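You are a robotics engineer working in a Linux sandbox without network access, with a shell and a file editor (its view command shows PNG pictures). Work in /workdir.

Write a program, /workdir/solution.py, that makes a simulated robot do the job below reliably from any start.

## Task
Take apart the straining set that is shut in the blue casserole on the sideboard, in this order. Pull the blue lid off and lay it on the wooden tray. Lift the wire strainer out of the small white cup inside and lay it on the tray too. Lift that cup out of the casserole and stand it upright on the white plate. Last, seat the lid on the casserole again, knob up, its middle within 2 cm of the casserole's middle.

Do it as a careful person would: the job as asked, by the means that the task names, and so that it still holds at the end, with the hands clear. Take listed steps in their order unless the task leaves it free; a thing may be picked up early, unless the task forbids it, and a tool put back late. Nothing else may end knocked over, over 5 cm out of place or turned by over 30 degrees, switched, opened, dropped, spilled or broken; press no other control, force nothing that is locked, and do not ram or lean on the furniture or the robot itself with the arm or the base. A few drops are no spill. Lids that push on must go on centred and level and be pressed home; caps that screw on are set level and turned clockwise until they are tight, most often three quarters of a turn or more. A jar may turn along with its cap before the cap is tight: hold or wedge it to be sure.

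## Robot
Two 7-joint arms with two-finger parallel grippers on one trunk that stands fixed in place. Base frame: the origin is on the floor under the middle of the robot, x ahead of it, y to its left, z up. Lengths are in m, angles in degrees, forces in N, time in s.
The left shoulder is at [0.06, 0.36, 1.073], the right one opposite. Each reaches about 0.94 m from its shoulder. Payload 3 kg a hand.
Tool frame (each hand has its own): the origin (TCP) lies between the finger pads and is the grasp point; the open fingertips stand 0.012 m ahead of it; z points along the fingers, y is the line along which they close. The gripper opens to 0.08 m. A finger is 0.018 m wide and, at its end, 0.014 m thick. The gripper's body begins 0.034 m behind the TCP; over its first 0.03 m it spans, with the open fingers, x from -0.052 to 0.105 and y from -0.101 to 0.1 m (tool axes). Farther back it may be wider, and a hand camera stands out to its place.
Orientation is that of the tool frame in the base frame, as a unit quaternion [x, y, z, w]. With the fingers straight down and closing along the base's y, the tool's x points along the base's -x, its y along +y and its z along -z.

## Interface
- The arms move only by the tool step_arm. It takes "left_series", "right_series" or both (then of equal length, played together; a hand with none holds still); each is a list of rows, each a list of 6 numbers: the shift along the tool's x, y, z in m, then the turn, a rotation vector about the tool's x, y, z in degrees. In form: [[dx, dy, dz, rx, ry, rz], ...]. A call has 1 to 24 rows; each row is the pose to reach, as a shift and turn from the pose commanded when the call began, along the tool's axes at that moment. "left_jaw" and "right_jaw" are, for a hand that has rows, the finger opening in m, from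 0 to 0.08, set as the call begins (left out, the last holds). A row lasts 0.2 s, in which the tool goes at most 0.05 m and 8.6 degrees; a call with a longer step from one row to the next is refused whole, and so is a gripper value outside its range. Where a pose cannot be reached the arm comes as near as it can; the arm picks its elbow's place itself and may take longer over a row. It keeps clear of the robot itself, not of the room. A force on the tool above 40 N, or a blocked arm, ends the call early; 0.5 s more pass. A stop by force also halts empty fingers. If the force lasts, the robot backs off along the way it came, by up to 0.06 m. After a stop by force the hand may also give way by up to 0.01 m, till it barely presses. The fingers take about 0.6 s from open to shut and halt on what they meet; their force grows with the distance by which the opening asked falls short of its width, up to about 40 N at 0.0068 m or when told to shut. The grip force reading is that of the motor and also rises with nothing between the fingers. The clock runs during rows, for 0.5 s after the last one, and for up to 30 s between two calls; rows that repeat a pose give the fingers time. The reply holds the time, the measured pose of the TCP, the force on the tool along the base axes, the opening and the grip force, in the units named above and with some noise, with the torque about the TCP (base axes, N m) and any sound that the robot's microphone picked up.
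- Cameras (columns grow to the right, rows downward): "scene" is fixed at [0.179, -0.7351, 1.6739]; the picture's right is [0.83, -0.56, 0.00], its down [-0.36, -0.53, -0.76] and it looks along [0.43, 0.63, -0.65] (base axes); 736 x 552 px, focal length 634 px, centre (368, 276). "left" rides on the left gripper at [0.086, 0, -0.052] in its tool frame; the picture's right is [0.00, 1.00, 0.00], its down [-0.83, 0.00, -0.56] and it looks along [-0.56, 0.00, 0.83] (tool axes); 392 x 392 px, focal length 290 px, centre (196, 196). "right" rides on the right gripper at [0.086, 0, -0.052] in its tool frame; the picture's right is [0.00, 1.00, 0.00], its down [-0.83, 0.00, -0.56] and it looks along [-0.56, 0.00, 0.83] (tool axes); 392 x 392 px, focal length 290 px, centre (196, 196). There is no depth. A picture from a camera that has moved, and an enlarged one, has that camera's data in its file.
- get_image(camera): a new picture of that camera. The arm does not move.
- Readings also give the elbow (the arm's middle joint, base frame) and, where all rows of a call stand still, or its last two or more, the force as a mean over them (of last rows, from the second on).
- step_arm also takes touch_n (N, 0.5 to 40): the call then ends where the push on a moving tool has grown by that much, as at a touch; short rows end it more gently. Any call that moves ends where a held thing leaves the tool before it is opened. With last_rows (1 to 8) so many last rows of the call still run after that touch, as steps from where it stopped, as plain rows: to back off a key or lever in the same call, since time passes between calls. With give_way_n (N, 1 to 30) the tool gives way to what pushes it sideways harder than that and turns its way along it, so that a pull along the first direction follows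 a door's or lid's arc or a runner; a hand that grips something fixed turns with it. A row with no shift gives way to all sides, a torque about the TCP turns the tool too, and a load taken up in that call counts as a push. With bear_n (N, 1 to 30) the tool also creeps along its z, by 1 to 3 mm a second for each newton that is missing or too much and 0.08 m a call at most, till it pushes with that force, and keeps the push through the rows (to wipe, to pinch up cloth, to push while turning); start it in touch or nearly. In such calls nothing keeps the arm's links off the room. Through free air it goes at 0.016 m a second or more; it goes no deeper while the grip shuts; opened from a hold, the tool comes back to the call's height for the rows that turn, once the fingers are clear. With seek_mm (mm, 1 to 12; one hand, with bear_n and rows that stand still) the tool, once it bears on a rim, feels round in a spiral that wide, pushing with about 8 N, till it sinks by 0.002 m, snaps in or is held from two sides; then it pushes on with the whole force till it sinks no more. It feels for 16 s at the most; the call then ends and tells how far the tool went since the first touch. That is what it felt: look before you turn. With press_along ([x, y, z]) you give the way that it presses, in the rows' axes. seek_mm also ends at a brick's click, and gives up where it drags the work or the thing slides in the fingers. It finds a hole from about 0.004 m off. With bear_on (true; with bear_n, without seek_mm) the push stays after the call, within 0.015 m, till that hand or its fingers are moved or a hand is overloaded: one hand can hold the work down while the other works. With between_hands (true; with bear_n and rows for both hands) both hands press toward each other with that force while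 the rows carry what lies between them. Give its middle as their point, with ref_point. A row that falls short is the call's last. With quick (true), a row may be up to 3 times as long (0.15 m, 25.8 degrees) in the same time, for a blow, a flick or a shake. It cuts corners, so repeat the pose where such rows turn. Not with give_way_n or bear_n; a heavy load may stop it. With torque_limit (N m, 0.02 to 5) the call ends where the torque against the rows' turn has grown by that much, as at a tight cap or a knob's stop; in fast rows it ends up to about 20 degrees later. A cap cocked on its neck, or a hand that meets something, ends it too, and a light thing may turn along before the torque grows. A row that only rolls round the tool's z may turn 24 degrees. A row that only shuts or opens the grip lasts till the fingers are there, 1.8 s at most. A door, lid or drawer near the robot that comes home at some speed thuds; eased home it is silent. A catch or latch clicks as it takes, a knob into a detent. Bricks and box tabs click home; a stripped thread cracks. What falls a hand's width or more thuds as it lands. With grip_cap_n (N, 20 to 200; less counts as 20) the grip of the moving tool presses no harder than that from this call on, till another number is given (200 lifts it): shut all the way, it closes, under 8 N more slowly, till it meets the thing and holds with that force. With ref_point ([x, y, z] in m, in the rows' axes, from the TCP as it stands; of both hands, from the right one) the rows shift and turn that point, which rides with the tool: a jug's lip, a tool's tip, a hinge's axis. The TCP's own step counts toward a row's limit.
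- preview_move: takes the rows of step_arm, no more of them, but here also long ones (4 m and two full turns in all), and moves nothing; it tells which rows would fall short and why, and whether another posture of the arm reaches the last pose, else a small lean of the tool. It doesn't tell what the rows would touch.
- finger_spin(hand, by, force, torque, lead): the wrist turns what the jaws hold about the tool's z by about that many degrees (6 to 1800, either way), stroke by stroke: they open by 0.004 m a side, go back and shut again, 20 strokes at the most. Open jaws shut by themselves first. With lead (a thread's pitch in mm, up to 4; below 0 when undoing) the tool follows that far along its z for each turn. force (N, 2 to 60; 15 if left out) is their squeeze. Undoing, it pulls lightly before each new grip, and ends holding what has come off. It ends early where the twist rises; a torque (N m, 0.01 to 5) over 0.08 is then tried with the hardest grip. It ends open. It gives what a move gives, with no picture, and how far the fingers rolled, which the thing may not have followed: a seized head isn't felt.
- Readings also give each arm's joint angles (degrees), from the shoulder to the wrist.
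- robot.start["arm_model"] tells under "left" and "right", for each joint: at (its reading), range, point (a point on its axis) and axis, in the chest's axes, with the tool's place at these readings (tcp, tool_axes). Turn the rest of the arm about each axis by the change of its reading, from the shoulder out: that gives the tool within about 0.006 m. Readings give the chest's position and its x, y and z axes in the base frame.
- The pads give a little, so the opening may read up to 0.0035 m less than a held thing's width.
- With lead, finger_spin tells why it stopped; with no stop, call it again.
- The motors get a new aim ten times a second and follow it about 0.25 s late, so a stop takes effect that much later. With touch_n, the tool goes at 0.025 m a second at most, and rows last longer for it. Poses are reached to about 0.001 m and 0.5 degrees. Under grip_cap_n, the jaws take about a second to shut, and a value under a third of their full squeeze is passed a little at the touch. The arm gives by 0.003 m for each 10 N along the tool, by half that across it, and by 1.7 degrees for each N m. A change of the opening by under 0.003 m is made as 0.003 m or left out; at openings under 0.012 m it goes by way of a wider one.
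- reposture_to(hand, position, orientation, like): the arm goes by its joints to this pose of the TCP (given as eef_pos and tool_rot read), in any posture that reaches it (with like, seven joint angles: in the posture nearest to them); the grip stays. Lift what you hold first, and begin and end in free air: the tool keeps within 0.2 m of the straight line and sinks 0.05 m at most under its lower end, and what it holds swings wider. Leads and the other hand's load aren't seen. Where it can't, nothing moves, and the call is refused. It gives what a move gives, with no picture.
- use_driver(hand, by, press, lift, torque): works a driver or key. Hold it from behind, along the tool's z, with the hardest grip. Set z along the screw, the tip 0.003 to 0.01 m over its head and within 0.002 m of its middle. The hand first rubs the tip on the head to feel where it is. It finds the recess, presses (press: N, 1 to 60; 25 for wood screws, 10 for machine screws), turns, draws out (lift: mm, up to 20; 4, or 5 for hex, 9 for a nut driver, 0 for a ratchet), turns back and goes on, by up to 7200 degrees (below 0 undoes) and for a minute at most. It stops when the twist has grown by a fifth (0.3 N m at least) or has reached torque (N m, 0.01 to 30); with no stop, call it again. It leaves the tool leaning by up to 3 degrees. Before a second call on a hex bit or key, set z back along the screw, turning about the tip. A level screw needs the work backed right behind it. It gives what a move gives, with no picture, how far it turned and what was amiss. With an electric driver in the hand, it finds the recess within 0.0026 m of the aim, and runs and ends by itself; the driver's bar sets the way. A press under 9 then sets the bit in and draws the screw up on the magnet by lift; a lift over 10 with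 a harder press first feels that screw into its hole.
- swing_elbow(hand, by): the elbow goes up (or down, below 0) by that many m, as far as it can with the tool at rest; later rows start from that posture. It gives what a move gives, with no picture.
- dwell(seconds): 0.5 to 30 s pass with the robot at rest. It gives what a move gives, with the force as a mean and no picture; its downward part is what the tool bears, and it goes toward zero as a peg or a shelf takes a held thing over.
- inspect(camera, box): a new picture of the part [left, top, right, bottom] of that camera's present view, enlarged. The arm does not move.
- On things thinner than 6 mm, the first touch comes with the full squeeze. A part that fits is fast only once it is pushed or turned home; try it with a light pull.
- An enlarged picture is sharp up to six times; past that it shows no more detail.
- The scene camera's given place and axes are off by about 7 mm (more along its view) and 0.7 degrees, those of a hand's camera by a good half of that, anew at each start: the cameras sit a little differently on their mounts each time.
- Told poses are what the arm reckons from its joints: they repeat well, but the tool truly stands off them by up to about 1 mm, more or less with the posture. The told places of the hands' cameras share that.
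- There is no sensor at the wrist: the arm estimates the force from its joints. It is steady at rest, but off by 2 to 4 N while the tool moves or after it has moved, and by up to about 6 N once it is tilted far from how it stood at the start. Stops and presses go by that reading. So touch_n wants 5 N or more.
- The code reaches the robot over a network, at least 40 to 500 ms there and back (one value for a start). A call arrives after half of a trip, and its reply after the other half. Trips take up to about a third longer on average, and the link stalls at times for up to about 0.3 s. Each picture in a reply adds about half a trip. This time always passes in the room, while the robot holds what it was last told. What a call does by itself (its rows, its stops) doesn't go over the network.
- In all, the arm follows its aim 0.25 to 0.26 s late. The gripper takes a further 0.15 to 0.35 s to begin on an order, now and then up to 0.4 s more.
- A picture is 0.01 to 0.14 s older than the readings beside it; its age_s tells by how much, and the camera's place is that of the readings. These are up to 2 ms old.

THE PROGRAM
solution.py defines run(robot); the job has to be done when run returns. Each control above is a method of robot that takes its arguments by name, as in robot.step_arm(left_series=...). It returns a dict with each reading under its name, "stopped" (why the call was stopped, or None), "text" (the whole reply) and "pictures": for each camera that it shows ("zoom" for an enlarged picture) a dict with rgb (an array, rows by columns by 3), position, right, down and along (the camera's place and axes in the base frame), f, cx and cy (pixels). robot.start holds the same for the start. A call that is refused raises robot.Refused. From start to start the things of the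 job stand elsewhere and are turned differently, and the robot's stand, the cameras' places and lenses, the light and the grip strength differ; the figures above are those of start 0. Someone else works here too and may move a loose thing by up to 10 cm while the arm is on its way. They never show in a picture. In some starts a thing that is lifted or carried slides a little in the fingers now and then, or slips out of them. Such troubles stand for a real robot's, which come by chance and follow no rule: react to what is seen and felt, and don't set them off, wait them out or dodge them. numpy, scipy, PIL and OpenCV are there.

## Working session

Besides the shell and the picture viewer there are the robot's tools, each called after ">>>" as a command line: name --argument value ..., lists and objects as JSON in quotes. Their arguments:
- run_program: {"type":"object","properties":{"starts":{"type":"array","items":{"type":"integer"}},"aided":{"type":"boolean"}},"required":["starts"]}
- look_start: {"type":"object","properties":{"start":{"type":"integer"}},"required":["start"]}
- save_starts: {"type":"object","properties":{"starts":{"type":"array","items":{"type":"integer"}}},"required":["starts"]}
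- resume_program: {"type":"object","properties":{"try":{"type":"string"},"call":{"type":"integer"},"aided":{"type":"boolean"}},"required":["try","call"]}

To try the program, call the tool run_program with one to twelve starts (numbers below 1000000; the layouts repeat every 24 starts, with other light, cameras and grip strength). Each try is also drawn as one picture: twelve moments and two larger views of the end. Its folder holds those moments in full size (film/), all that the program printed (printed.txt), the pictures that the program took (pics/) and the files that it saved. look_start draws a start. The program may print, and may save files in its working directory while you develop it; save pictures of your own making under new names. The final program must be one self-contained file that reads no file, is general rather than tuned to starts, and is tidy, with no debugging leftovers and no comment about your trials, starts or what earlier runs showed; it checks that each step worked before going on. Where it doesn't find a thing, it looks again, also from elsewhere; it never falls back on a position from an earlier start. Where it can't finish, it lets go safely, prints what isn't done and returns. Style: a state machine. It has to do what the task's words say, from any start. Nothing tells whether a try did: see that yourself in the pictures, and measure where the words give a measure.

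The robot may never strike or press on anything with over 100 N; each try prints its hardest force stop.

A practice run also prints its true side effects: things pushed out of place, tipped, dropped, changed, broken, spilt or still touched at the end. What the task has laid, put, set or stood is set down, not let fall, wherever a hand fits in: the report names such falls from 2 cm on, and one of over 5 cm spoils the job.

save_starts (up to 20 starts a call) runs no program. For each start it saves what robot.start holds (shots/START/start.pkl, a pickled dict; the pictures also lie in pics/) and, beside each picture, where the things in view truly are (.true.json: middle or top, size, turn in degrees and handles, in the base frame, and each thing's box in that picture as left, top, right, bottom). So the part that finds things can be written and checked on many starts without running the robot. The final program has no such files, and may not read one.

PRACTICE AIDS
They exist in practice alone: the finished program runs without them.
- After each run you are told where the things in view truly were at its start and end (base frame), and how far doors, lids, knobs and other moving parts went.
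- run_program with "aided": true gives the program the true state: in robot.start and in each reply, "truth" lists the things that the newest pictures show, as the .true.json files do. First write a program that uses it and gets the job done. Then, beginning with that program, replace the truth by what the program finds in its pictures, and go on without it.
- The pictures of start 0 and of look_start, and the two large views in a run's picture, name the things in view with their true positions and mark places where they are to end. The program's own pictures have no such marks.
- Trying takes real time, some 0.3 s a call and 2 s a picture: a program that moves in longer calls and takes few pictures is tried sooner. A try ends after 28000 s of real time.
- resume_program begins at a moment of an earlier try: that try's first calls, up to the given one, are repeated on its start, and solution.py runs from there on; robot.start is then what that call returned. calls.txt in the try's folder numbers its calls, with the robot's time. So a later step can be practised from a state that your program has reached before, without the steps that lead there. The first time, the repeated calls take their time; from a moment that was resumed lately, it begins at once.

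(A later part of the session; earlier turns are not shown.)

```bash
cd /workdir && cat src/5_plan.py src/6_body.py
```

```text
# ------------------------------------------------------------------------ planning

CARRY_HEIGHT = TOP + 0.185      # of the TCP: what it holds then clears the casserole
OPENING = {"lid": 0.076, "strainer": 0.032, "cup": 0.03}


@dataclass
class Plan:
    """Tool poses for one transfer; hold is the tool's pose in the held thing's frame."""
    hand: str
    cost: float
    hold: np.ndarray
    grasp: np.ndarray
    release: np.ndarray


def strain(margin, ample):
    """A cost that is 0 for an ample margin and grows without bound as the margin vanishes."""
    share = np.clip(margin / ample, 1e-9, 1)
    return np.where(margin > 0, share - 1 - np.log(share), np.inf)


def arm_cost(hand, tools):
    _, twist, spare = posture(hand, tools)
    return 2 * strain(spare, 0.04) + (twist / 200) ** 2


def hover(tools):
    """The poses straight above these, at the height for carrying."""
    return raised(tools, np.maximum(CARRY_HEIGHT - tools[..., 2, 3], 0.03))


def grips(name):
    """Ways to hold a thing: the hold, the grasps that lead to it, and what these cost.

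    The lid is held by its knob, the cup by its wall and the strainer by its handle. A grasp
    may be rolled about the wall or the handle; the thing lines up as the fingers shut.
    """
    if name == "lid":
        seats, tilts = [shift(z=KNOB_GRIP)], span(50, 5)
        spin, roll = grid(np.arange(0, 360, 10), [0])
    elif name == "cup":
        seats = [shift(x=CUP_WALL, z=-0.004) @ turn(z=way) for way in (-90, 90)]
        tilts = span(30, 6)
        spin, roll = grid(np.arange(0, 360, 6), span(24, 8))
    else:
        seats = [shift(x=along, z=0.003) @ turn(z=way)
                 for along, way in product(SIEVE_GRIPS, (0, 180))]
        tilts = span(36, 6)
        spin, roll = grid([0], span(30, 3))
    for seat, tilt in product(seats, tilts):
        tool = DOWN @ turn(y=tilt)
        if SHAPES[name].distance(np.eye(4), transform(seat @ tool, np.r_[PALM, LENS])).min() < 0.004:
            continue
        cost = (tilt / 40) ** 2 + (roll / (12 if name == "cup" else 30)) ** 2 + 10 * seat[0, 3]
        yield seat @ tool, turn(z=spin) @ seat @ turn(x=roll) @ tool, cost


def margin_in_tray(points):
    """How far outlines, given in the tray's frame, keep from its walls."""
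    return (TRAY_INSIDE - abs(points[..., :2])).min((-2, -1))


def spots_in_tray(name, height, step, headings):
    """Poses of a thing within the tray, in its frame, with their outlines and costs."""
    x, y, heading = grid(span(TRAY_INSIDE[0], step[0]), span(TRAY_INSIDE[1], step[1]), headings)
    spots = shift(x, y, TRAY_FLOOR + height) @ turn(z=heading)
    outlines = transform(spots, SHAPES[name].points[::2])
    cost = 3 * strain(margin_in_tray(outlines) - 0.005, 0.013)
    fits = np.isfinite(cost)
    return spots[fits], outlines[fits], cost[fits]


TRAY_SPOTS = {"lid": spots_in_tray("lid", LID_SKIRT, (0.01, 0.005), [0]),
              "strainer": spots_in_tray("strainer", SIEVE_DEPTH, (0.008, 0.008), range(0, 360, 10))}


def is_seated(lid):
    """Whether a lid at this pose lies level and fully down on the casserole."""
    return abs(lid[2, 3] - TOP - POT_RIM - LID_SEATED) < 0.003 and lean_of(lid) < 1.5


class Layout:
    """Where the things are believed to be, and how the hands may go among them."""

    def __init__(self, lid, plate, tray):
        pot = raised(lid, -LID_SEATED)
        hidden = raised(pot, -POT_RIM / 2)
        self.poses = {"lid": lid, "casserole": pot, "plate": plate, "tray": tray,
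                      "cup": hidden, "strainer": hidden}
        self.on = dict.fromkeys(("lid", "cup", "strainer"), "casserole")

    def place(self, name):
        return place_of(self.poses[name])

    def update(self, name, pose):
        """Note a thing's new pose; what rests on it goes along."""
        motion = pose @ inverse(self.poses[name])
        for rider, base in self.on.items():
            if base == name:
                self.poses[rider] = motion @ self.poses[rider]
        self.poses[name] = pose

    def base_of(self, name):
        """What a thing rests well on, or None if it is askew or anywhere else."""
        pose = self.poses[name]
        in_tray = transform(inverse(self.poses["tray"]) @ pose, SHAPES[name].points)
        height, lean = pose[2, 3] - TOP, lean_of(pose)
        if name == "lid":
            if is_seated(pose):
                return "casserole"
            flat = abs(height - TRAY_FLOOR - LID_SKIRT) < 0.005 and lean < 3
            return "tray" if flat and margin_in_tray(in_tray) > -0.004 else None
        if gap_xy(pose, self.poses["casserole"]) < 0.11:
            return "casserole"
        if name == "strainer":
            flat = height < TRAY_FLOOR + SIEVE_DEPTH + 0.008
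            return "tray" if flat and margin_in_tray(in_tray) > -0.004 else None
        upright = abs(height - PLATE_FLOOR - CUP_HEIGHT) < 0.005 and lean < 5
        return "plate" if upright and gap_xy(pose, self.poses["plate"]) < 0.03 else None

    def room(self, points):
        """How far points lie within the outline round the robot and the things.

        The walls are not looked for, but they cannot be inside of that outline.
        """
        corners = [shoulder_of(hand) + circle(0.3, count=12)[0] for hand in SIDE]
        corners += [transform(self.poses[name], SHAPES[name].points[::4])
                    for name in ("casserole", "plate")]
        corners += [transform(self.poses["tray"], box((-0.23, 0.23), (-0.155, 0.155), [0]))]
        sides = ConvexHull(np.concatenate(corners)[:, :2]).equations
        return -(points[..., :2] @ sides[:, :2].T + sides[:, 2]).max(-1)

    def clearance(self, points, but=None):
        """How far points are from the sideboard's top and from the things."""
        return np.min([points[..., 2] - TOP] + [SHAPES[name].distance(pose, points)
                      for name, pose in self.poses.items() if name != but], axis=0)

    def cost(self, hand, tools, name=None):
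        """How awkward tool poses are, with the fingers open round the named thing."""
        cost = arm_cost(hand, tools)
        if name:
            cost = np.maximum(cost, arm_cost(hand, hover(tools)))
        able = np.isfinite(cost)
        wrist = posture(hand, tools[able])[0]
        fingers = transform(tools[able], np.concatenate(
            [finger(side, OPENING.get(name, 0.08)) for side in (-1, 1)]))
        body = transform(tools[able], np.r_[PALM, LENS, CUFF])
        gap = np.minimum(self.clearance(body, name).min(-1), self.clearance(wrist, name) - 0.07)
        cost[able] += (4 * strain(gap - 0.002, 0.018)
                       + 2 * strain(self.clearance(fingers, name).min(-1), 0.008)
                       + 3 * strain(self.room(body).min(-1) + 0.03, 0.05))
        return cost

    def lookouts(self, hand, target, distance, swings):
        """Tool poses for pictures of the target, from about these sides of the arm's line."""
        swing, slant, stretch = grid(span(90, 10), (20, 27, 34, 42, 50, 58), (1, 1.2, 1.5, 2, 2.5))
        tools = looking(target, bearing_of(hand, target) + swing, slant, distance * stretch)
        cost = self.cost(hand, tools) + ((slant - 30) / 20) ** 2 + 3 * (stretch - 1)
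        cost[tools[:, 2, 3] < CARRY_HEIGHT + 0.02] = np.inf
        if not np.isfinite(cost.min()):
            return []
        return [tools[np.argmin(cost + ((swing - wanted) / 30) ** 2)] for wanted in swings]

    def tray_spots(self, name):
        """Where a thing has room on the tray beside the other one, and what that costs."""
        tray, other = self.poses["tray"], "lid" if name == "strainer" else "strainer"
        spots, outlines, cost = TRAY_SPOTS[name]
        if self.on[other] == "tray":
            gap = SHAPES[other].distance(inverse(tray) @ self.poses[other], outlines, flat=True)
            cost = cost + 3 * strain(gap.min(-1) - 0.005, 0.025)
        elif name == "lid":
            cost = cost + self.cost_to_strainer(spots)
        return tray @ spots[np.isfinite(cost)], cost[np.isfinite(cost)]

    def cost_to_strainer(self, lids):
        """For spots of the lid on the tray, how awkward the strainer's best spot then is."""
        spots, outlines, cost = TRAY_SPOTS["strainer"]
        handles = place_of(self.poses["tray"] @ spots @ shift(x=SIEVE_GRIPS[0]))
        far = np.min([np.linalg.norm((handles - shoulder_of(hand))[:, :2], axis=1)
                      for hand in SIDE], axis=0)
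        cost = cost + 3 * strain(0.86 - far, 0.1)
        outlines, cost = outlines[np.isfinite(cost), :, :2], cost[np.isfinite(cost)]
        gaps = (np.linalg.norm(outlines - lid[:2, 3], axis=-1).min(-1) - LID_RADIUS for lid in lids)
        return np.array([np.min(cost + 3 * strain(gap - 0.005, 0.025), initial=30) for gap in gaps])

    def rests(self, name, goal):
        """Poses in which a thing may be set down on its goal, and what they cost."""
        turns = turn(z=np.arange(0, 360, 10))
        extra = np.zeros(len(turns))
        if goal == "casserole":
            spots, cost = raised(self.poses[goal], LID_SEATED)[None], np.zeros(1)
        elif goal == "plate":
            x, y = grid(span(0.012, 0.012), span(0.012, 0.012))
            spots = self.poses[goal] @ shift(x, y, PLATE_FLOOR - PLATE_RIM + CUP_HEIGHT)
            cost = np.hypot(x, y) / 0.02
        elif name == "lid":
            spots, cost = self.tray_spots(name)
        else:
            # It rests on its round bowl, so the handle may be a little raised or rolled.
            spots, cost = self.tray_spots(name)
            raising, roll = grid((0, 6, 12), span(24, 12))
            turns = turn(y=SIEVE_PITCH - raising) @ turn(x=roll)
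            extra = (raising / 8) ** 2 + (roll / 18) ** 2
        poses, cost = (spots[:, None] @ turns).reshape(-1, 4, 4), (cost[:, None] + extra).ravel()
        return poses[np.isfinite(cost)], cost[np.isfinite(cost)]

    def release(self, hand, name, hold, rests):
        """The best tool pose to set a thing down in, held that way, and its cost."""
        tools, cost = rests[0] @ hold, rests[1]
        likely = np.argsort(cost + arm_cost(hand, tools))[:800]
        if len(likely) == 0:
            return None, np.inf
        tools, cost = tools[likely], cost[likely] + self.cost(hand, tools[likely], name)
        return tools[cost.argmin()], cost.min()

    def plan(self, name, goal):
        """The least awkward way to take a thing to its goal, or None if there is none."""
        options = []
        for hand, (hold, grasps, cost) in product(SIDE, grips(name)):
            grasps = self.poses[name] @ grasps
            cost = cost + self.cost(hand, grasps, name)
            options.append(Plan(hand, cost.min(), hold, grasps[cost.argmin()], None))
        rests, best, least = self.rests(name, goal), None, np.inf
        for option in sorted(options, key=lambda option: option.cost):
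            if option.cost >= least:
                break
            option.release, cost = self.release(option.hand, name, option.hold, rests)
            option.cost += cost
            if option.cost < least:
                best, least = option, option.cost
        return best


# -------------------------------------------------------------------------- the robot

FREE_PACE, CARRY_PACE, LIFT_PACE, TOUCH_PACE = 0.04, 0.025, 0.01, 0.005     # m in each row
TOUCH = 7.0                 # the push that ends a careful move
MOST_ROWS = 24


class Trouble(Exception):
    """A step did not work; the message says how."""


class Body:
    """The arms and the cameras, with the newest readings."""

    def __init__(self, robot):
        self.robot = robot
        self.readings = dict(robot.start)
        self.mounts = {camera: np.eye(4) for camera in ("scene", *SIDE)}

    def tool(self, hand):
        return make_pose(self.readings[f"{hand}_eef_pos"],
                         Rotation.from_quat(self.readings[f"{hand}_tool_rot"]))

    def width(self, hand):
        return self.readings[f"{hand}_gripper_width"]

    def upward_force(self, hand):
        return self.readings[f"{hand}_force"][2]

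    def play(self, hand, poses, **options):
        """One call through these poses; returns why it was stopped, if it was."""
        rows = [[*place_of(step).tolist(), *rotation_vector(step).tolist()]
                for step in inverse(self.tool(hand)) @ poses]
        reply = self.robot.step_arm(**{f"{hand}_series": rows}, **options)
        self.readings.update(reply)
        return reply["stopped"]

    def move(self, hand, target, pace=FREE_PACE, exact=False):
        """Go to a pose through free air."""
        for _ in range(5):
            miss = inverse(self.tool(hand)) @ target
            error = max(np.linalg.norm(place_of(miss)), 0.001 * np.linalg.norm(rotation_vector(miss)))
            if error < (0.001 if exact else 0.005):
                return
            stopped = self.play(hand, route(hand, self.tool(hand), target, pace)[:MOST_ROWS])
            if stopped:
                raise Trouble(f"the {hand} hand was stopped: {stopped}")
        if error > 0.005:
            raise Trouble(f"the {hand} hand did not get to its place")

    def rise(self, hand, pace=FREE_PACE):
        """Go straight up to the height for carrying."""
        missing = CARRY_HEIGHT - self.tool(hand)[2, 3]
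        if missing > 0.005:
            self.move(hand, raised(self.tool(hand), missing), pace)

    def lower(self, hand, target):
        """Go down to a pose, or till something is in the way; returns the height still left."""
        left = self.tool(hand)[2, 3] - target[2, 3]
        for _ in range(6):
            poses = route(hand, self.tool(hand), target, TOUCH_PACE)[:MOST_ROWS]
            stopped = self.play(hand, poses, touch_n=TOUCH)
            before, left = left, self.tool(hand)[2, 3] - target[2, 3]
            if left < 0.003 or before - left < 0.003 or (stopped and left < 0.012):
                break
        return left

    def press(self, hand, force, deepest):
        """Sink in small steps till the upward force reads that much, at most to that height."""
        for _ in range(16):
            if self.upward_force(hand) >= force or self.tool(hand)[2, 3] <= deepest:
                break
            self.play(hand, np.array([raised(self.tool(hand), -0.0015)] * 2))
        return self.upward_force(hand) >= force

    def set_fingers(self, hand, opening):
        if abs(self.width(hand) - opening) > 0.002:
            self.play(hand, np.array([self.tool(hand)] * 5), **{f"{hand}_jaw": opening})

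    def picture(self, camera):
        """A new view, with the robot's own parts left out of it."""
        reply = self.robot.get_image(camera=camera)
        self.readings.update(reply)
        view = View(camera, reply["pictures"][camera], self.mounts)
        for hand in SIDE:
            tool = self.tool(hand)
            for side in (-1, 1):
                view.hide(transform(tool, finger(side, self.width(hand))), 0.003)
            if hand != camera:
                joints = (shoulder_of(hand), self.readings[f"{hand}_elbow"],
                          posture(hand, tool)[0], place_of(tool @ shift(z=-WRIST_BACK)))
                for start, end in zip(joints, joints[1:]):
                    view.hide(np.linspace(start, end, 8), 0.085)
                view.hide(transform(tool, np.r_[PALM, LENS, CUFF]), 0.012)
        return view
```

```bash
cd /workdir && cat src/7_job.py tools/dev_tail.py tools/build.py tools/short.sh tools/showloc.py tools/lib.py
```

```text
# -------------------------------------------------------------------------- the job

@dataclass(frozen=True)
class Step:
    thing: str
    goal: str
    words: str


STEPS = (Step("lid", "tray", "lay the lid on the tray"),
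         Step("strainer", "tray", "lay the strainer on the tray"),
         Step("cup", "plate", "stand the cup on the plate"),
         Step("lid", "casserole", "seat the lid on the casserole"))

HELD_WIDTH = {"lid": (0.03, 0.046), "strainer": (0.006, 0.024), "cup": (0.001, 0.012)}
WEIGHT = {"lid": 12.5, "strainer": 0.5, "cup": 2.0}
SEATING_PUSH = 12.0         # on the lid, to press it home
REACH_OF_SEARCH = 0.12      # how far from where it was last seen a thing is looked for first
MOST_TROUBLES = 7           # in one step


class State(Enum):
    SURVEY = auto()
    CALIBRATE = auto()
    LOOK = auto()
    GRASP = auto()
    CARRY = auto()
    SET_DOWN = auto()
    CHECK = auto()
    RECOVER = auto()
    FINAL_CHECK = auto()
    FINISH = auto()
    DONE = auto()


class Job:
    """The state machine. Each state is a method that returns the next state."""

    def __init__(self, robot):
        self.body = Body(robot)
        self.layout = None
        self.calibrated = False
        self.todo = list(STEPS)
        self.troubles = []      # those of the present step
        self.plan = None
        self.holding = False

    def run(self):
        state = State.SURVEY
        while state is not State.DONE:
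            try:
                state = getattr(self, state.name.lower())()
            except (Trouble, self.body.robot.Refused) as trouble:
                self.troubles.append(str(trouble))
                state = State.RECOVER if len(self.troubles) < MOST_TROUBLES else State.FINISH

    # ---- states

    def survey(self):
        """Find the shut casserole, the plate and the tray roughly, with all cameras."""
        if self.troubles:
            for hand in SIDE:
                self.park(hand, (0.7, 0.4 * (len(self.troubles) % 3 - 1), TOP))
        views = self.glance()
        found = {}
        for name in ("lid", "plate", "tray"):
            guesses = stances(name, (0.65, -0.1))[:1 if name == "lid" else None]
            found[name] = locate(name, views, guesses, 0.8, sliding=True, rough=True)
            if found[name] is None:
                raise Trouble(f"the {name} is not to be seen")
        self.layout = Layout(**found)
        return State.CALIBRATE

    def calibrate(self):
        """Look at the three from all round, and fit their poses and the cameras' mounts."""
        views = []
        for hand, name in (("left", "plate"), ("left", "lid"), ("right", "tray"), ("right", "lid")):
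            views += self.views_of(name, hand) + [self.body.picture("scene")]
        names = ("lid", "plate", "tray")
        sightings = []
        for name in names:
            shape, guess, matches = SHAPES[name], self.layout.poses[name], []
            for view in views:
                if support(shape, guess, [view])[1] > 0.35:
                    seeming = locate(name, [view], guess[None], 0.06, sliding=True)
                    if seeming is not None:
                        matches.append((view, nearest_edges(view, shape, seeming, 2)))
            if len(matches) < 2:
                raise Trouble(f"the {name} is not where it first seemed to be")
            sightings.append((shape, guess, 2 * FREEDOM[name] * SLIDING, matches))
        poses = solve(sightings, self.body.mounts)
        for name, pose, (shape, _, _, matches) in zip(names, poses, sightings):
            if support(shape, pose, [view for view, _ in matches])[0] < CONVINCING[name][1]:
                raise Trouble(f"the pictures of the {name} do not agree")
        self.layout = Layout(*poses)
        self.calibrated = True
        return State.LOOK

    def look(self):
        """Find the step's thing from near by and choose how to take it."""
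        step = self.todo[0]
        if step.goal == "casserole" or self.troubles:
            self.find(step.goal)
        self.find(step.thing)
        self.plan = self.layout.plan(step.thing, step.goal)
        if self.plan is None:
            raise Trouble(f"no hand has room or reach to {step.words}")
        return State.GRASP

    def grasp(self):
        body, name, hand = self.body, self.todo[0].thing, self.plan.hand
        self.park(OTHER[hand], self.layout.place(self.todo[0].goal))
        body.set_fingers(hand, OPENING[name])
        body.move(hand, hover(self.plan.grasp), exact=True)
        now = locate(name, [body.picture(hand)], self.layout.poses[name][None], 0.02, sliding=True)
        if now is None or gap_xy(now, self.layout.poses[name]) > 0.005:
            raise Trouble(f"the {name} is no longer where it was")
        if body.lower(hand, self.plan.grasp) > 0.004:
            raise Trouble(f"the hand met something on its way to the {name}")
        body.set_fingers(hand, 0.0)
        self.holding = True
        self.check_grip()
        body.move(hand, hover(self.plan.grasp), LIFT_PACE)
        self.check_grip()
        self.layout.on[name] = None
        return State.CARRY

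    def carry(self):
        """Bring the thing over its goal, and make sure of both before it goes down."""
        body, layout, plan, step = self.body, self.layout, self.plan, self.todo[0]
        for _ in range(4):
            body.move(plan.hand, hover(plan.release), CARRY_PACE, exact=True)
            self.check_grip()
            views = self.glance()
            slid = self.follow_hold(views)
            moved = self.follow_goal(views)
            if not (slid or moved):
                return State.SET_DOWN
            release, cost = layout.release(plan.hand, step.thing, plan.hold,
                                           layout.rests(step.thing, step.goal))
            if not np.isfinite(cost):
                raise Trouble(f"the {step.goal} is out of reach with this grip")
            plan.release = release
        raise Trouble(f"the {step.goal} does not stay in one place")

    def set_down(self):
        body, plan, step = self.body, self.plan, self.todo[0]
        hanging = body.upward_force(plan.hand)
        if body.lower(plan.hand, plan.release) > 0.016:
            raise Trouble(f"the {step.thing} met something on its way down")
        self.check_grip()
        push = SEATING_PUSH if step.goal == "casserole" else 2.0
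        body.press(plan.hand, hanging + WEIGHT[step.thing] + push, plan.release[2, 3] - 0.006)
        self.let_go()
        return State.CHECK

    def check(self):
        """See that the thing rests where it should."""
        step = self.todo[0]
        self.find(step.thing)
        if not self.is_done(step):
            raise Trouble(f"the {step.thing} does not rest well on the {step.goal}")
        self.todo.pop(0)
        self.troubles = []
        return State.LOOK if self.todo else State.FINAL_CHECK

    def recover(self):
        """Empty and raise the hands, to begin the step again."""
        self.put_back()
        for hand in SIDE:
            self.body.rise(hand)
        if not self.calibrated:
            return State.SURVEY
        return State.LOOK if self.todo else State.FINAL_CHECK

    def final_check(self):
        """See that the strainer and the cup still rest where they were put."""
        for step in STEPS[1:3]:
            self.find(step.thing)
        self.todo = [step for step in STEPS[1:] if not self.is_done(step)]
        return State.LOOK if self.todo else State.FINISH

    def finish(self):
        """Leave the hands empty and clear, and tell what is not done."""
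        try:
            self.put_back()
            for hand in SIDE:
                self.park(hand, (0.7, 0, TOP))
        except (Trouble, self.body.robot.Refused) as trouble:
            print(f"The hands are not parked: {trouble}.")
        if self.todo:
            print(f"Not done: {'; '.join(step.words for step in self.todo)}."
                  f" Last trouble: {self.troubles[-1]}.")
        elif len(self.troubles) >= MOST_TROUBLES:
            print(f"All steps were done, but the last check was not: {self.troubles[-1]}.")
        else:
            print("Done.")
        return State.DONE

    # ---- looking

    def glance(self):
        return [self.body.picture(camera) for camera in self.body.mounts]

    def views_of(self, name, hand=None, place=None, stretch=1.0):
        """Pictures of a thing's place from several sides, by the nearer hand if none is named."""
        place = self.layout.place(name) if place is None else place
        hand = hand or min(SIDE, key=lambda hand: np.linalg.norm(place - shoulder_of(hand)))
        distance, swings = {"tray": (0.48, (-30, 30)), "plate": (0.3, (0,))}.get(
            name, (0.29, (-55, 0, 55)))
        self.park(OTHER[hand], place)
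        self.body.rise(hand)
        self.body.set_fingers(hand, 0.08)
        views = []
        for tool in self.layout.lookouts(hand, place, distance * stretch, swings):
            self.body.move(hand, tool)
            views.append(self.body.picture(hand))
        return views

    def find(self, name):
        """Find a thing from near by: where it was last, then in wider rounds."""
        layout = self.layout
        rounds = [(layout.place(name), 1.0), (layout.place(name), 1.5)]
        rounds += [(layout.place(other), 1.5) for other in ("casserole", "tray", "plate")]
        for place, stretch in rounds:
            views = self.views_of(name, place=place, stretch=stretch)
            pose = views and locate(name, views, stances(name, place), REACH_OF_SEARCH * stretch ** 2)
            if pose is None or not views:
                continue
            if stretch > 1 or np.linalg.norm((place_of(pose) - place)[:2]) > 0.075:
                views = self.views_of(name, place=place_of(pose))
                pose = locate(name, views, pose[None], 0.03)
                if pose is None:
                    continue
            self.note(name, pose, views)
            return
        raise Trouble(f"the {name} is not to be found")

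    def note(self, name, pose, views):
        """Take a thing's pose into the layout, with what else these views show near it."""
        layout = self.layout
        shut = name == "lid" and is_seated(pose)
        if shut:
            layout.update("casserole", shift(*pose[:2, 3], TOP + POT_RIM))
        for other in ("casserole", "plate", "tray", "lid", "cup"):
            hidden = (other == "casserole" and (shut or layout.on["lid"] == "casserole")
                      or other == "cup" and layout.on["cup"] == "casserole" and name != "strainer")
            if other != name and not hidden and support(SHAPES[other], layout.poses[other], views)[1] > 1:
                now = locate(other, views, layout.poses[other][None] if other != "cup"
                             else stances(other, layout.place(other)), REACH_OF_SEARCH, sliding=True)
                if now is not None:
                    layout.update(other, now)
        layout.update(name, pose)
        if name in layout.on:
            layout.on[name] = layout.base_of(name)

    def follow_hold(self, views):
        """See how the thing sits in the fingers, and leave it out of the views.

        Tells whether it sits otherwise than was thought.
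        """
        name, tool = self.todo[0].thing, self.body.tool(self.plan.hand)
        thought = tool @ inverse(self.plan.hold)
        seen = locate(name, views, thought[None], 0.0)
        points = SHAPES[name].points
        slid = seen is not None and (
            SHAPES[name].misfit(seen, thought) > 0.004)
        if slid:
            self.plan.hold = inverse(seen) @ tool
        for view in views:
            view.hide(transform(tool @ inverse(self.plan.hold), np.r_[points, points - (0, 0, BELOW[name])]), 0.005)
        return slid

    def follow_goal(self, views):
        """Tells whether the goal has been moved, and notes where it is then."""
        goal = self.todo[0].goal
        thought = self.layout.poses[goal]
        guesses = thought @ turn(z=span(30, 10) if goal == "tray" else [0])
        seen = locate(goal, views, guesses, REACH_OF_SEARCH, sliding=True)
        if seen is None:
            raise Trouble(f"the {goal} is not to be seen")
        moved = SHAPES[goal].misfit(seen, thought) > 0.006
        if moved:
            self.layout.update(goal, seen)
        return moved

    def is_done(self, step):
        return self.layout.on[step.thing] == step.goal

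    # ---- handling

    def park(self, hand, target):
        """Take a hand back to its own side, with its camera on the target."""
        place = np.array([0.24, 0.4 * SIDE[hand], 1.27])
        x, y, z = target - place
        slant = min(np.degrees(np.arctan2(np.hypot(x, y), -z)), 55)
        self.body.rise(hand)
        self.body.move(hand, looking(place, np.degrees(np.arctan2(y, x)), slant, 0.0))

    def check_grip(self):
        name = self.todo[0].thing
        narrowest, widest = HELD_WIDTH[name]
        if not narrowest <= self.body.width(self.plan.hand) <= widest:
            raise Trouble(f"the {name} is not in the fingers")

    def let_go(self):
        """Open the fingers and rise clear; the thing is noted where it was left."""
        name, hand = self.todo[0].thing, self.plan.hand
        self.layout.poses[name] = self.body.tool(hand) @ inverse(self.plan.hold)
        self.layout.on[name] = None
        self.body.set_fingers(hand, OPENING[name])
        self.holding = False
        self.body.rise(hand, CARRY_PACE)

    def put_back(self):
        """Set down what is still held where it was taken from."""
        if not self.holding:
            return
        body, plan, name = self.body, self.plan, self.todo[0].thing
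        if body.width(plan.hand) >= HELD_WIDTH[name][0]:
            if gap_xy(body.tool(plan.hand), plan.grasp) > 0.005:
                body.rise(plan.hand, LIFT_PACE)
                body.move(plan.hand, hover(plan.grasp), CARRY_PACE, exact=True)
            body.lower(plan.hand, plan.grasp)
        self.let_go()


def run(robot):
    Job(robot).run()


# ======================================================================= dev wrapper
import pickle as _pickle, time as _time, traceback as _tb
_LOG = open("log.txt", "w")
_REC = {"views": [], "locates": []}
def _log(*a):
    print(*a, file=_LOG); _LOG.flush()
def _p(pose):
    if pose is None: return "None"
    e = Rotation.from_matrix(pose[:3, :3]).as_euler("ZYX", degrees=True)
    return "[%.4f %.4f %.4f | %.1f %.1f %.1f]" % (*pose[:3, 3], *e)
_TN = {"lid": "casserole lid", "tray": "wooden tray", "plate": "white plate", "casserole": "casserole", "strainer": "tea strainer", "cup": "ramekin"}
_TRUTH = {}
class _Robot:
    def __init__(s, r): s.r = r; s.start = r.start; s.Refused = r.Refused; s.n = 0
    def __getattr__(s, name):
        def call(**k):
            s.n += 1
            try: rep = getattr(s.r, name)(**k)
            except s.r.Refused as e:
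                _log("  #%d REFUSED" % s.n, name, e); raise
            for t in rep.get("truth") or []: _TRUTH[t["name"]] = t
            if name == "step_arm":
                h = "left" if "left_series" in k else "right"
                _log("  #%d t%.1f %s rows %d %s pos %s F %s w %.4f g %.0f J6,7 %s %s" % (s.n, rep["clock"], h, len(k[h + "_series"]), {a: b for a, b in k.items() if "series" not in a}, rep[h + "_eef_pos"], rep[h + "_force"], rep[h + "_gripper_width"], rep[h + "_grasp_force"], rep[h + "_joint angles"][5:], "STOP " + rep["stopped"] if rep["stopped"] else ""))
                extra = [a for a in rep if not a.startswith(("left", "right", "chest")) and a not in ("stopped", "text", "clock", "pictures", "truth")]
                if extra: _log("     extra", {a: rep[a] for a in extra})
                if any(w in rep["text"] for w in ("short", "sound", "hear", "thud")): _log("     text", [l for l in rep["text"].split("\n") if any(w in l for w in ("short", "sound", "hear", "thud"))])
            else:
                _log("  #%d %s %s" % (s.n, name, k))
            return rep
        return call
_picture = Body.picture
def _rec_picture(self, camera, *a, **k):
    v = _picture(self, camera, *a, **k); v.index = len(_REC["views"]); v.call = self.robot.n
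    _REC["views"].append(dict(camera=camera, picture=dict(self.readings["pictures"][camera]), call=v.call, truth=self.readings.get("truth"), view=v))
    return v
Body.picture = _rec_picture
_search, _locate, _last = search, locate, {}
def search(*a, **k):
    r = _search(*a, **k); _last["s"] = r; return r
def locate(name, views, guesses, radius, *a, **k):
    t0 = _time.time()
    r = _locate(name, views, guesses, radius, *a, **k)
    p = _last["s"][0] if r is None else r
    T = _TRUTH.get(_TN[name])
    err = "" if not T else "true %s %s tilt %s err %.1f %.1f" % (T["centre"], T["foot_top_z"], T["tilt"], *(1e3 * (p[:2, 3] - T["centre"][:2])))
    _log("  LOCATE %s views %s r %.2f %s %s -> %s %s score %.2f sup %.2f seen %.2f %s %.1fs" % (name, [v.index for v in views], radius, a, k, "MISS" if r is None else "ok", _p(p), _last["s"][1], *support(SHAPES[name], p, views), err, _time.time() - t0))
    _REC["locates"].append(dict(name=name, views=[v.index for v in views], free=[np.packbits(v.free > 0.5) for v in views], guesses=guesses, radius=radius, a=a, k=k, pose=p, ok=r is not None, mounts=dict(views[0].mounts), truth=dict(_TRUTH)))
    return r
def _wrap(name):
    f = getattr(Job, name)
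    def g(self):
        _log("==", name.upper(), self.todo[0].words if self.todo else "", "t=%.0f" % self.body.readings["clock"])
        try: r = f(self)
        except Exception as e:
            _log("!! TROUBLE", name, repr(e)); _REC.setdefault("troubles", []).append("%s: %s" % (name, e)); raise
        if name == "calibrate":
            _log("  mounts", {c: _p(m) for c, m in self.body.mounts.items()})
        if name in ("calibrate", "check", "final_check"):
            _log("  layout", {n: _p(p) for n, p in self.layout.poses.items()}, self.layout.on)
        if name in ("look", "carry") and self.plan:
            p = self.plan; _log("  plan", p.hand, "cost %.1f" % p.cost, "hold", _p(p.hold), "grasp", _p(p.grasp), "release", _p(p.release), "rest", _p(p.release @ inverse(p.hold)))
        return r
    setattr(Job, name, g)
for _s in State:
    if _s is not State.DONE: _wrap(_s.name.lower())
_run = run
def run(robot):
    try: _run(_Robot(robot))
    except Exception:
        _log(_tb.format_exc()); print(_tb.format_exc()[-600:])
    for v in _REC["views"]: v.pop("view")
    _pickle.dump(_REC, open("rec.pkl", "wb"))
    if _REC.get("troubles"): print("; ".join(_REC["troubles"])[:700])
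import sys,glob
s=''.join(open(f).read() for f in sorted(glob.glob('/workdir/src/*.py')))
if 'dev' in sys.argv: s+=open('/workdir/tools/dev_tail.py').read()
for a in sys.argv[2:]: s+=open(a).read()
open('/workdir/solution.py','w').write(s)
compile(s,'solution.py','exec'); print(len(s.split('\n')),'lines')
#!/bin/bash
grep -v "get_image" $1/log.txt | sed -e "s/{'sliding': True}/slide/; s/() //; s/{} //; s/ J6,7//; s/'//g" | cut -c1-${2:-250}
"""showloc.py run idx... : draw locate records"""
import sys,pickle; sys.path.insert(0,'/workdir/tools')
from lib import S; from S import *
from draw import draw
from montage import grid as G
def load(run): return pickle.load(open(f'/workdir/runs/{run}/rec.pkl','rb'))
def views_of(R,L):
    V=[]
    for i,f in zip(L['views'],L['free']):
        d=R['views'][i]; v=View(d['camera'],d['picture'],dict(L['mounts']))
        v.free=np.unpackbits(f)[:v.free.size].reshape(v.free.shape).astype(np.float32); v.index=i; V.append(v)
    return V
if __name__=='__main__':
    ims=[]
    for a in sys.argv[1:]:
        if '_start' in a: R=load(a); continue
        name,first=a.split(':')
        L=[L for L in R['locates'] if L['name']==name and L['views'][0]==int(first)][-1]
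        for v in views_of(R,L):
            k=2
            im=draw(v,[(name,L['pose'],(0,0,255))],k)
            if v.camera=='scene':
                c=v.pixels(transform(inverse(v.pose),place_of(L['pose'])[None]))[0]*k
                x,y=int(np.clip(c[0]-392,0,im.shape[1]-784)),int(np.clip(c[1]-392,0,im.shape[0]-784)); im=im[y:y+784,x:x+784].copy()
            im=cv2.resize(im,(620,620),interpolation=cv2.INTER_AREA)
            cv2.putText(im,f'{name} {v.index} {v.camera}',(5,18),0,.6,(0,255,255),1); ims.append(im)
    cv2.imwrite('/workdir/view/m.png',G(ims,3))
import glob,types,sys,pickle
def build(): return ''.join(open(f).read() for f in sorted(glob.glob('/workdir/src/*.py')))
S=types.ModuleType('S'); sys.modules['S']=S
exec(compile(build(),'S','exec'),S.__dict__)
```

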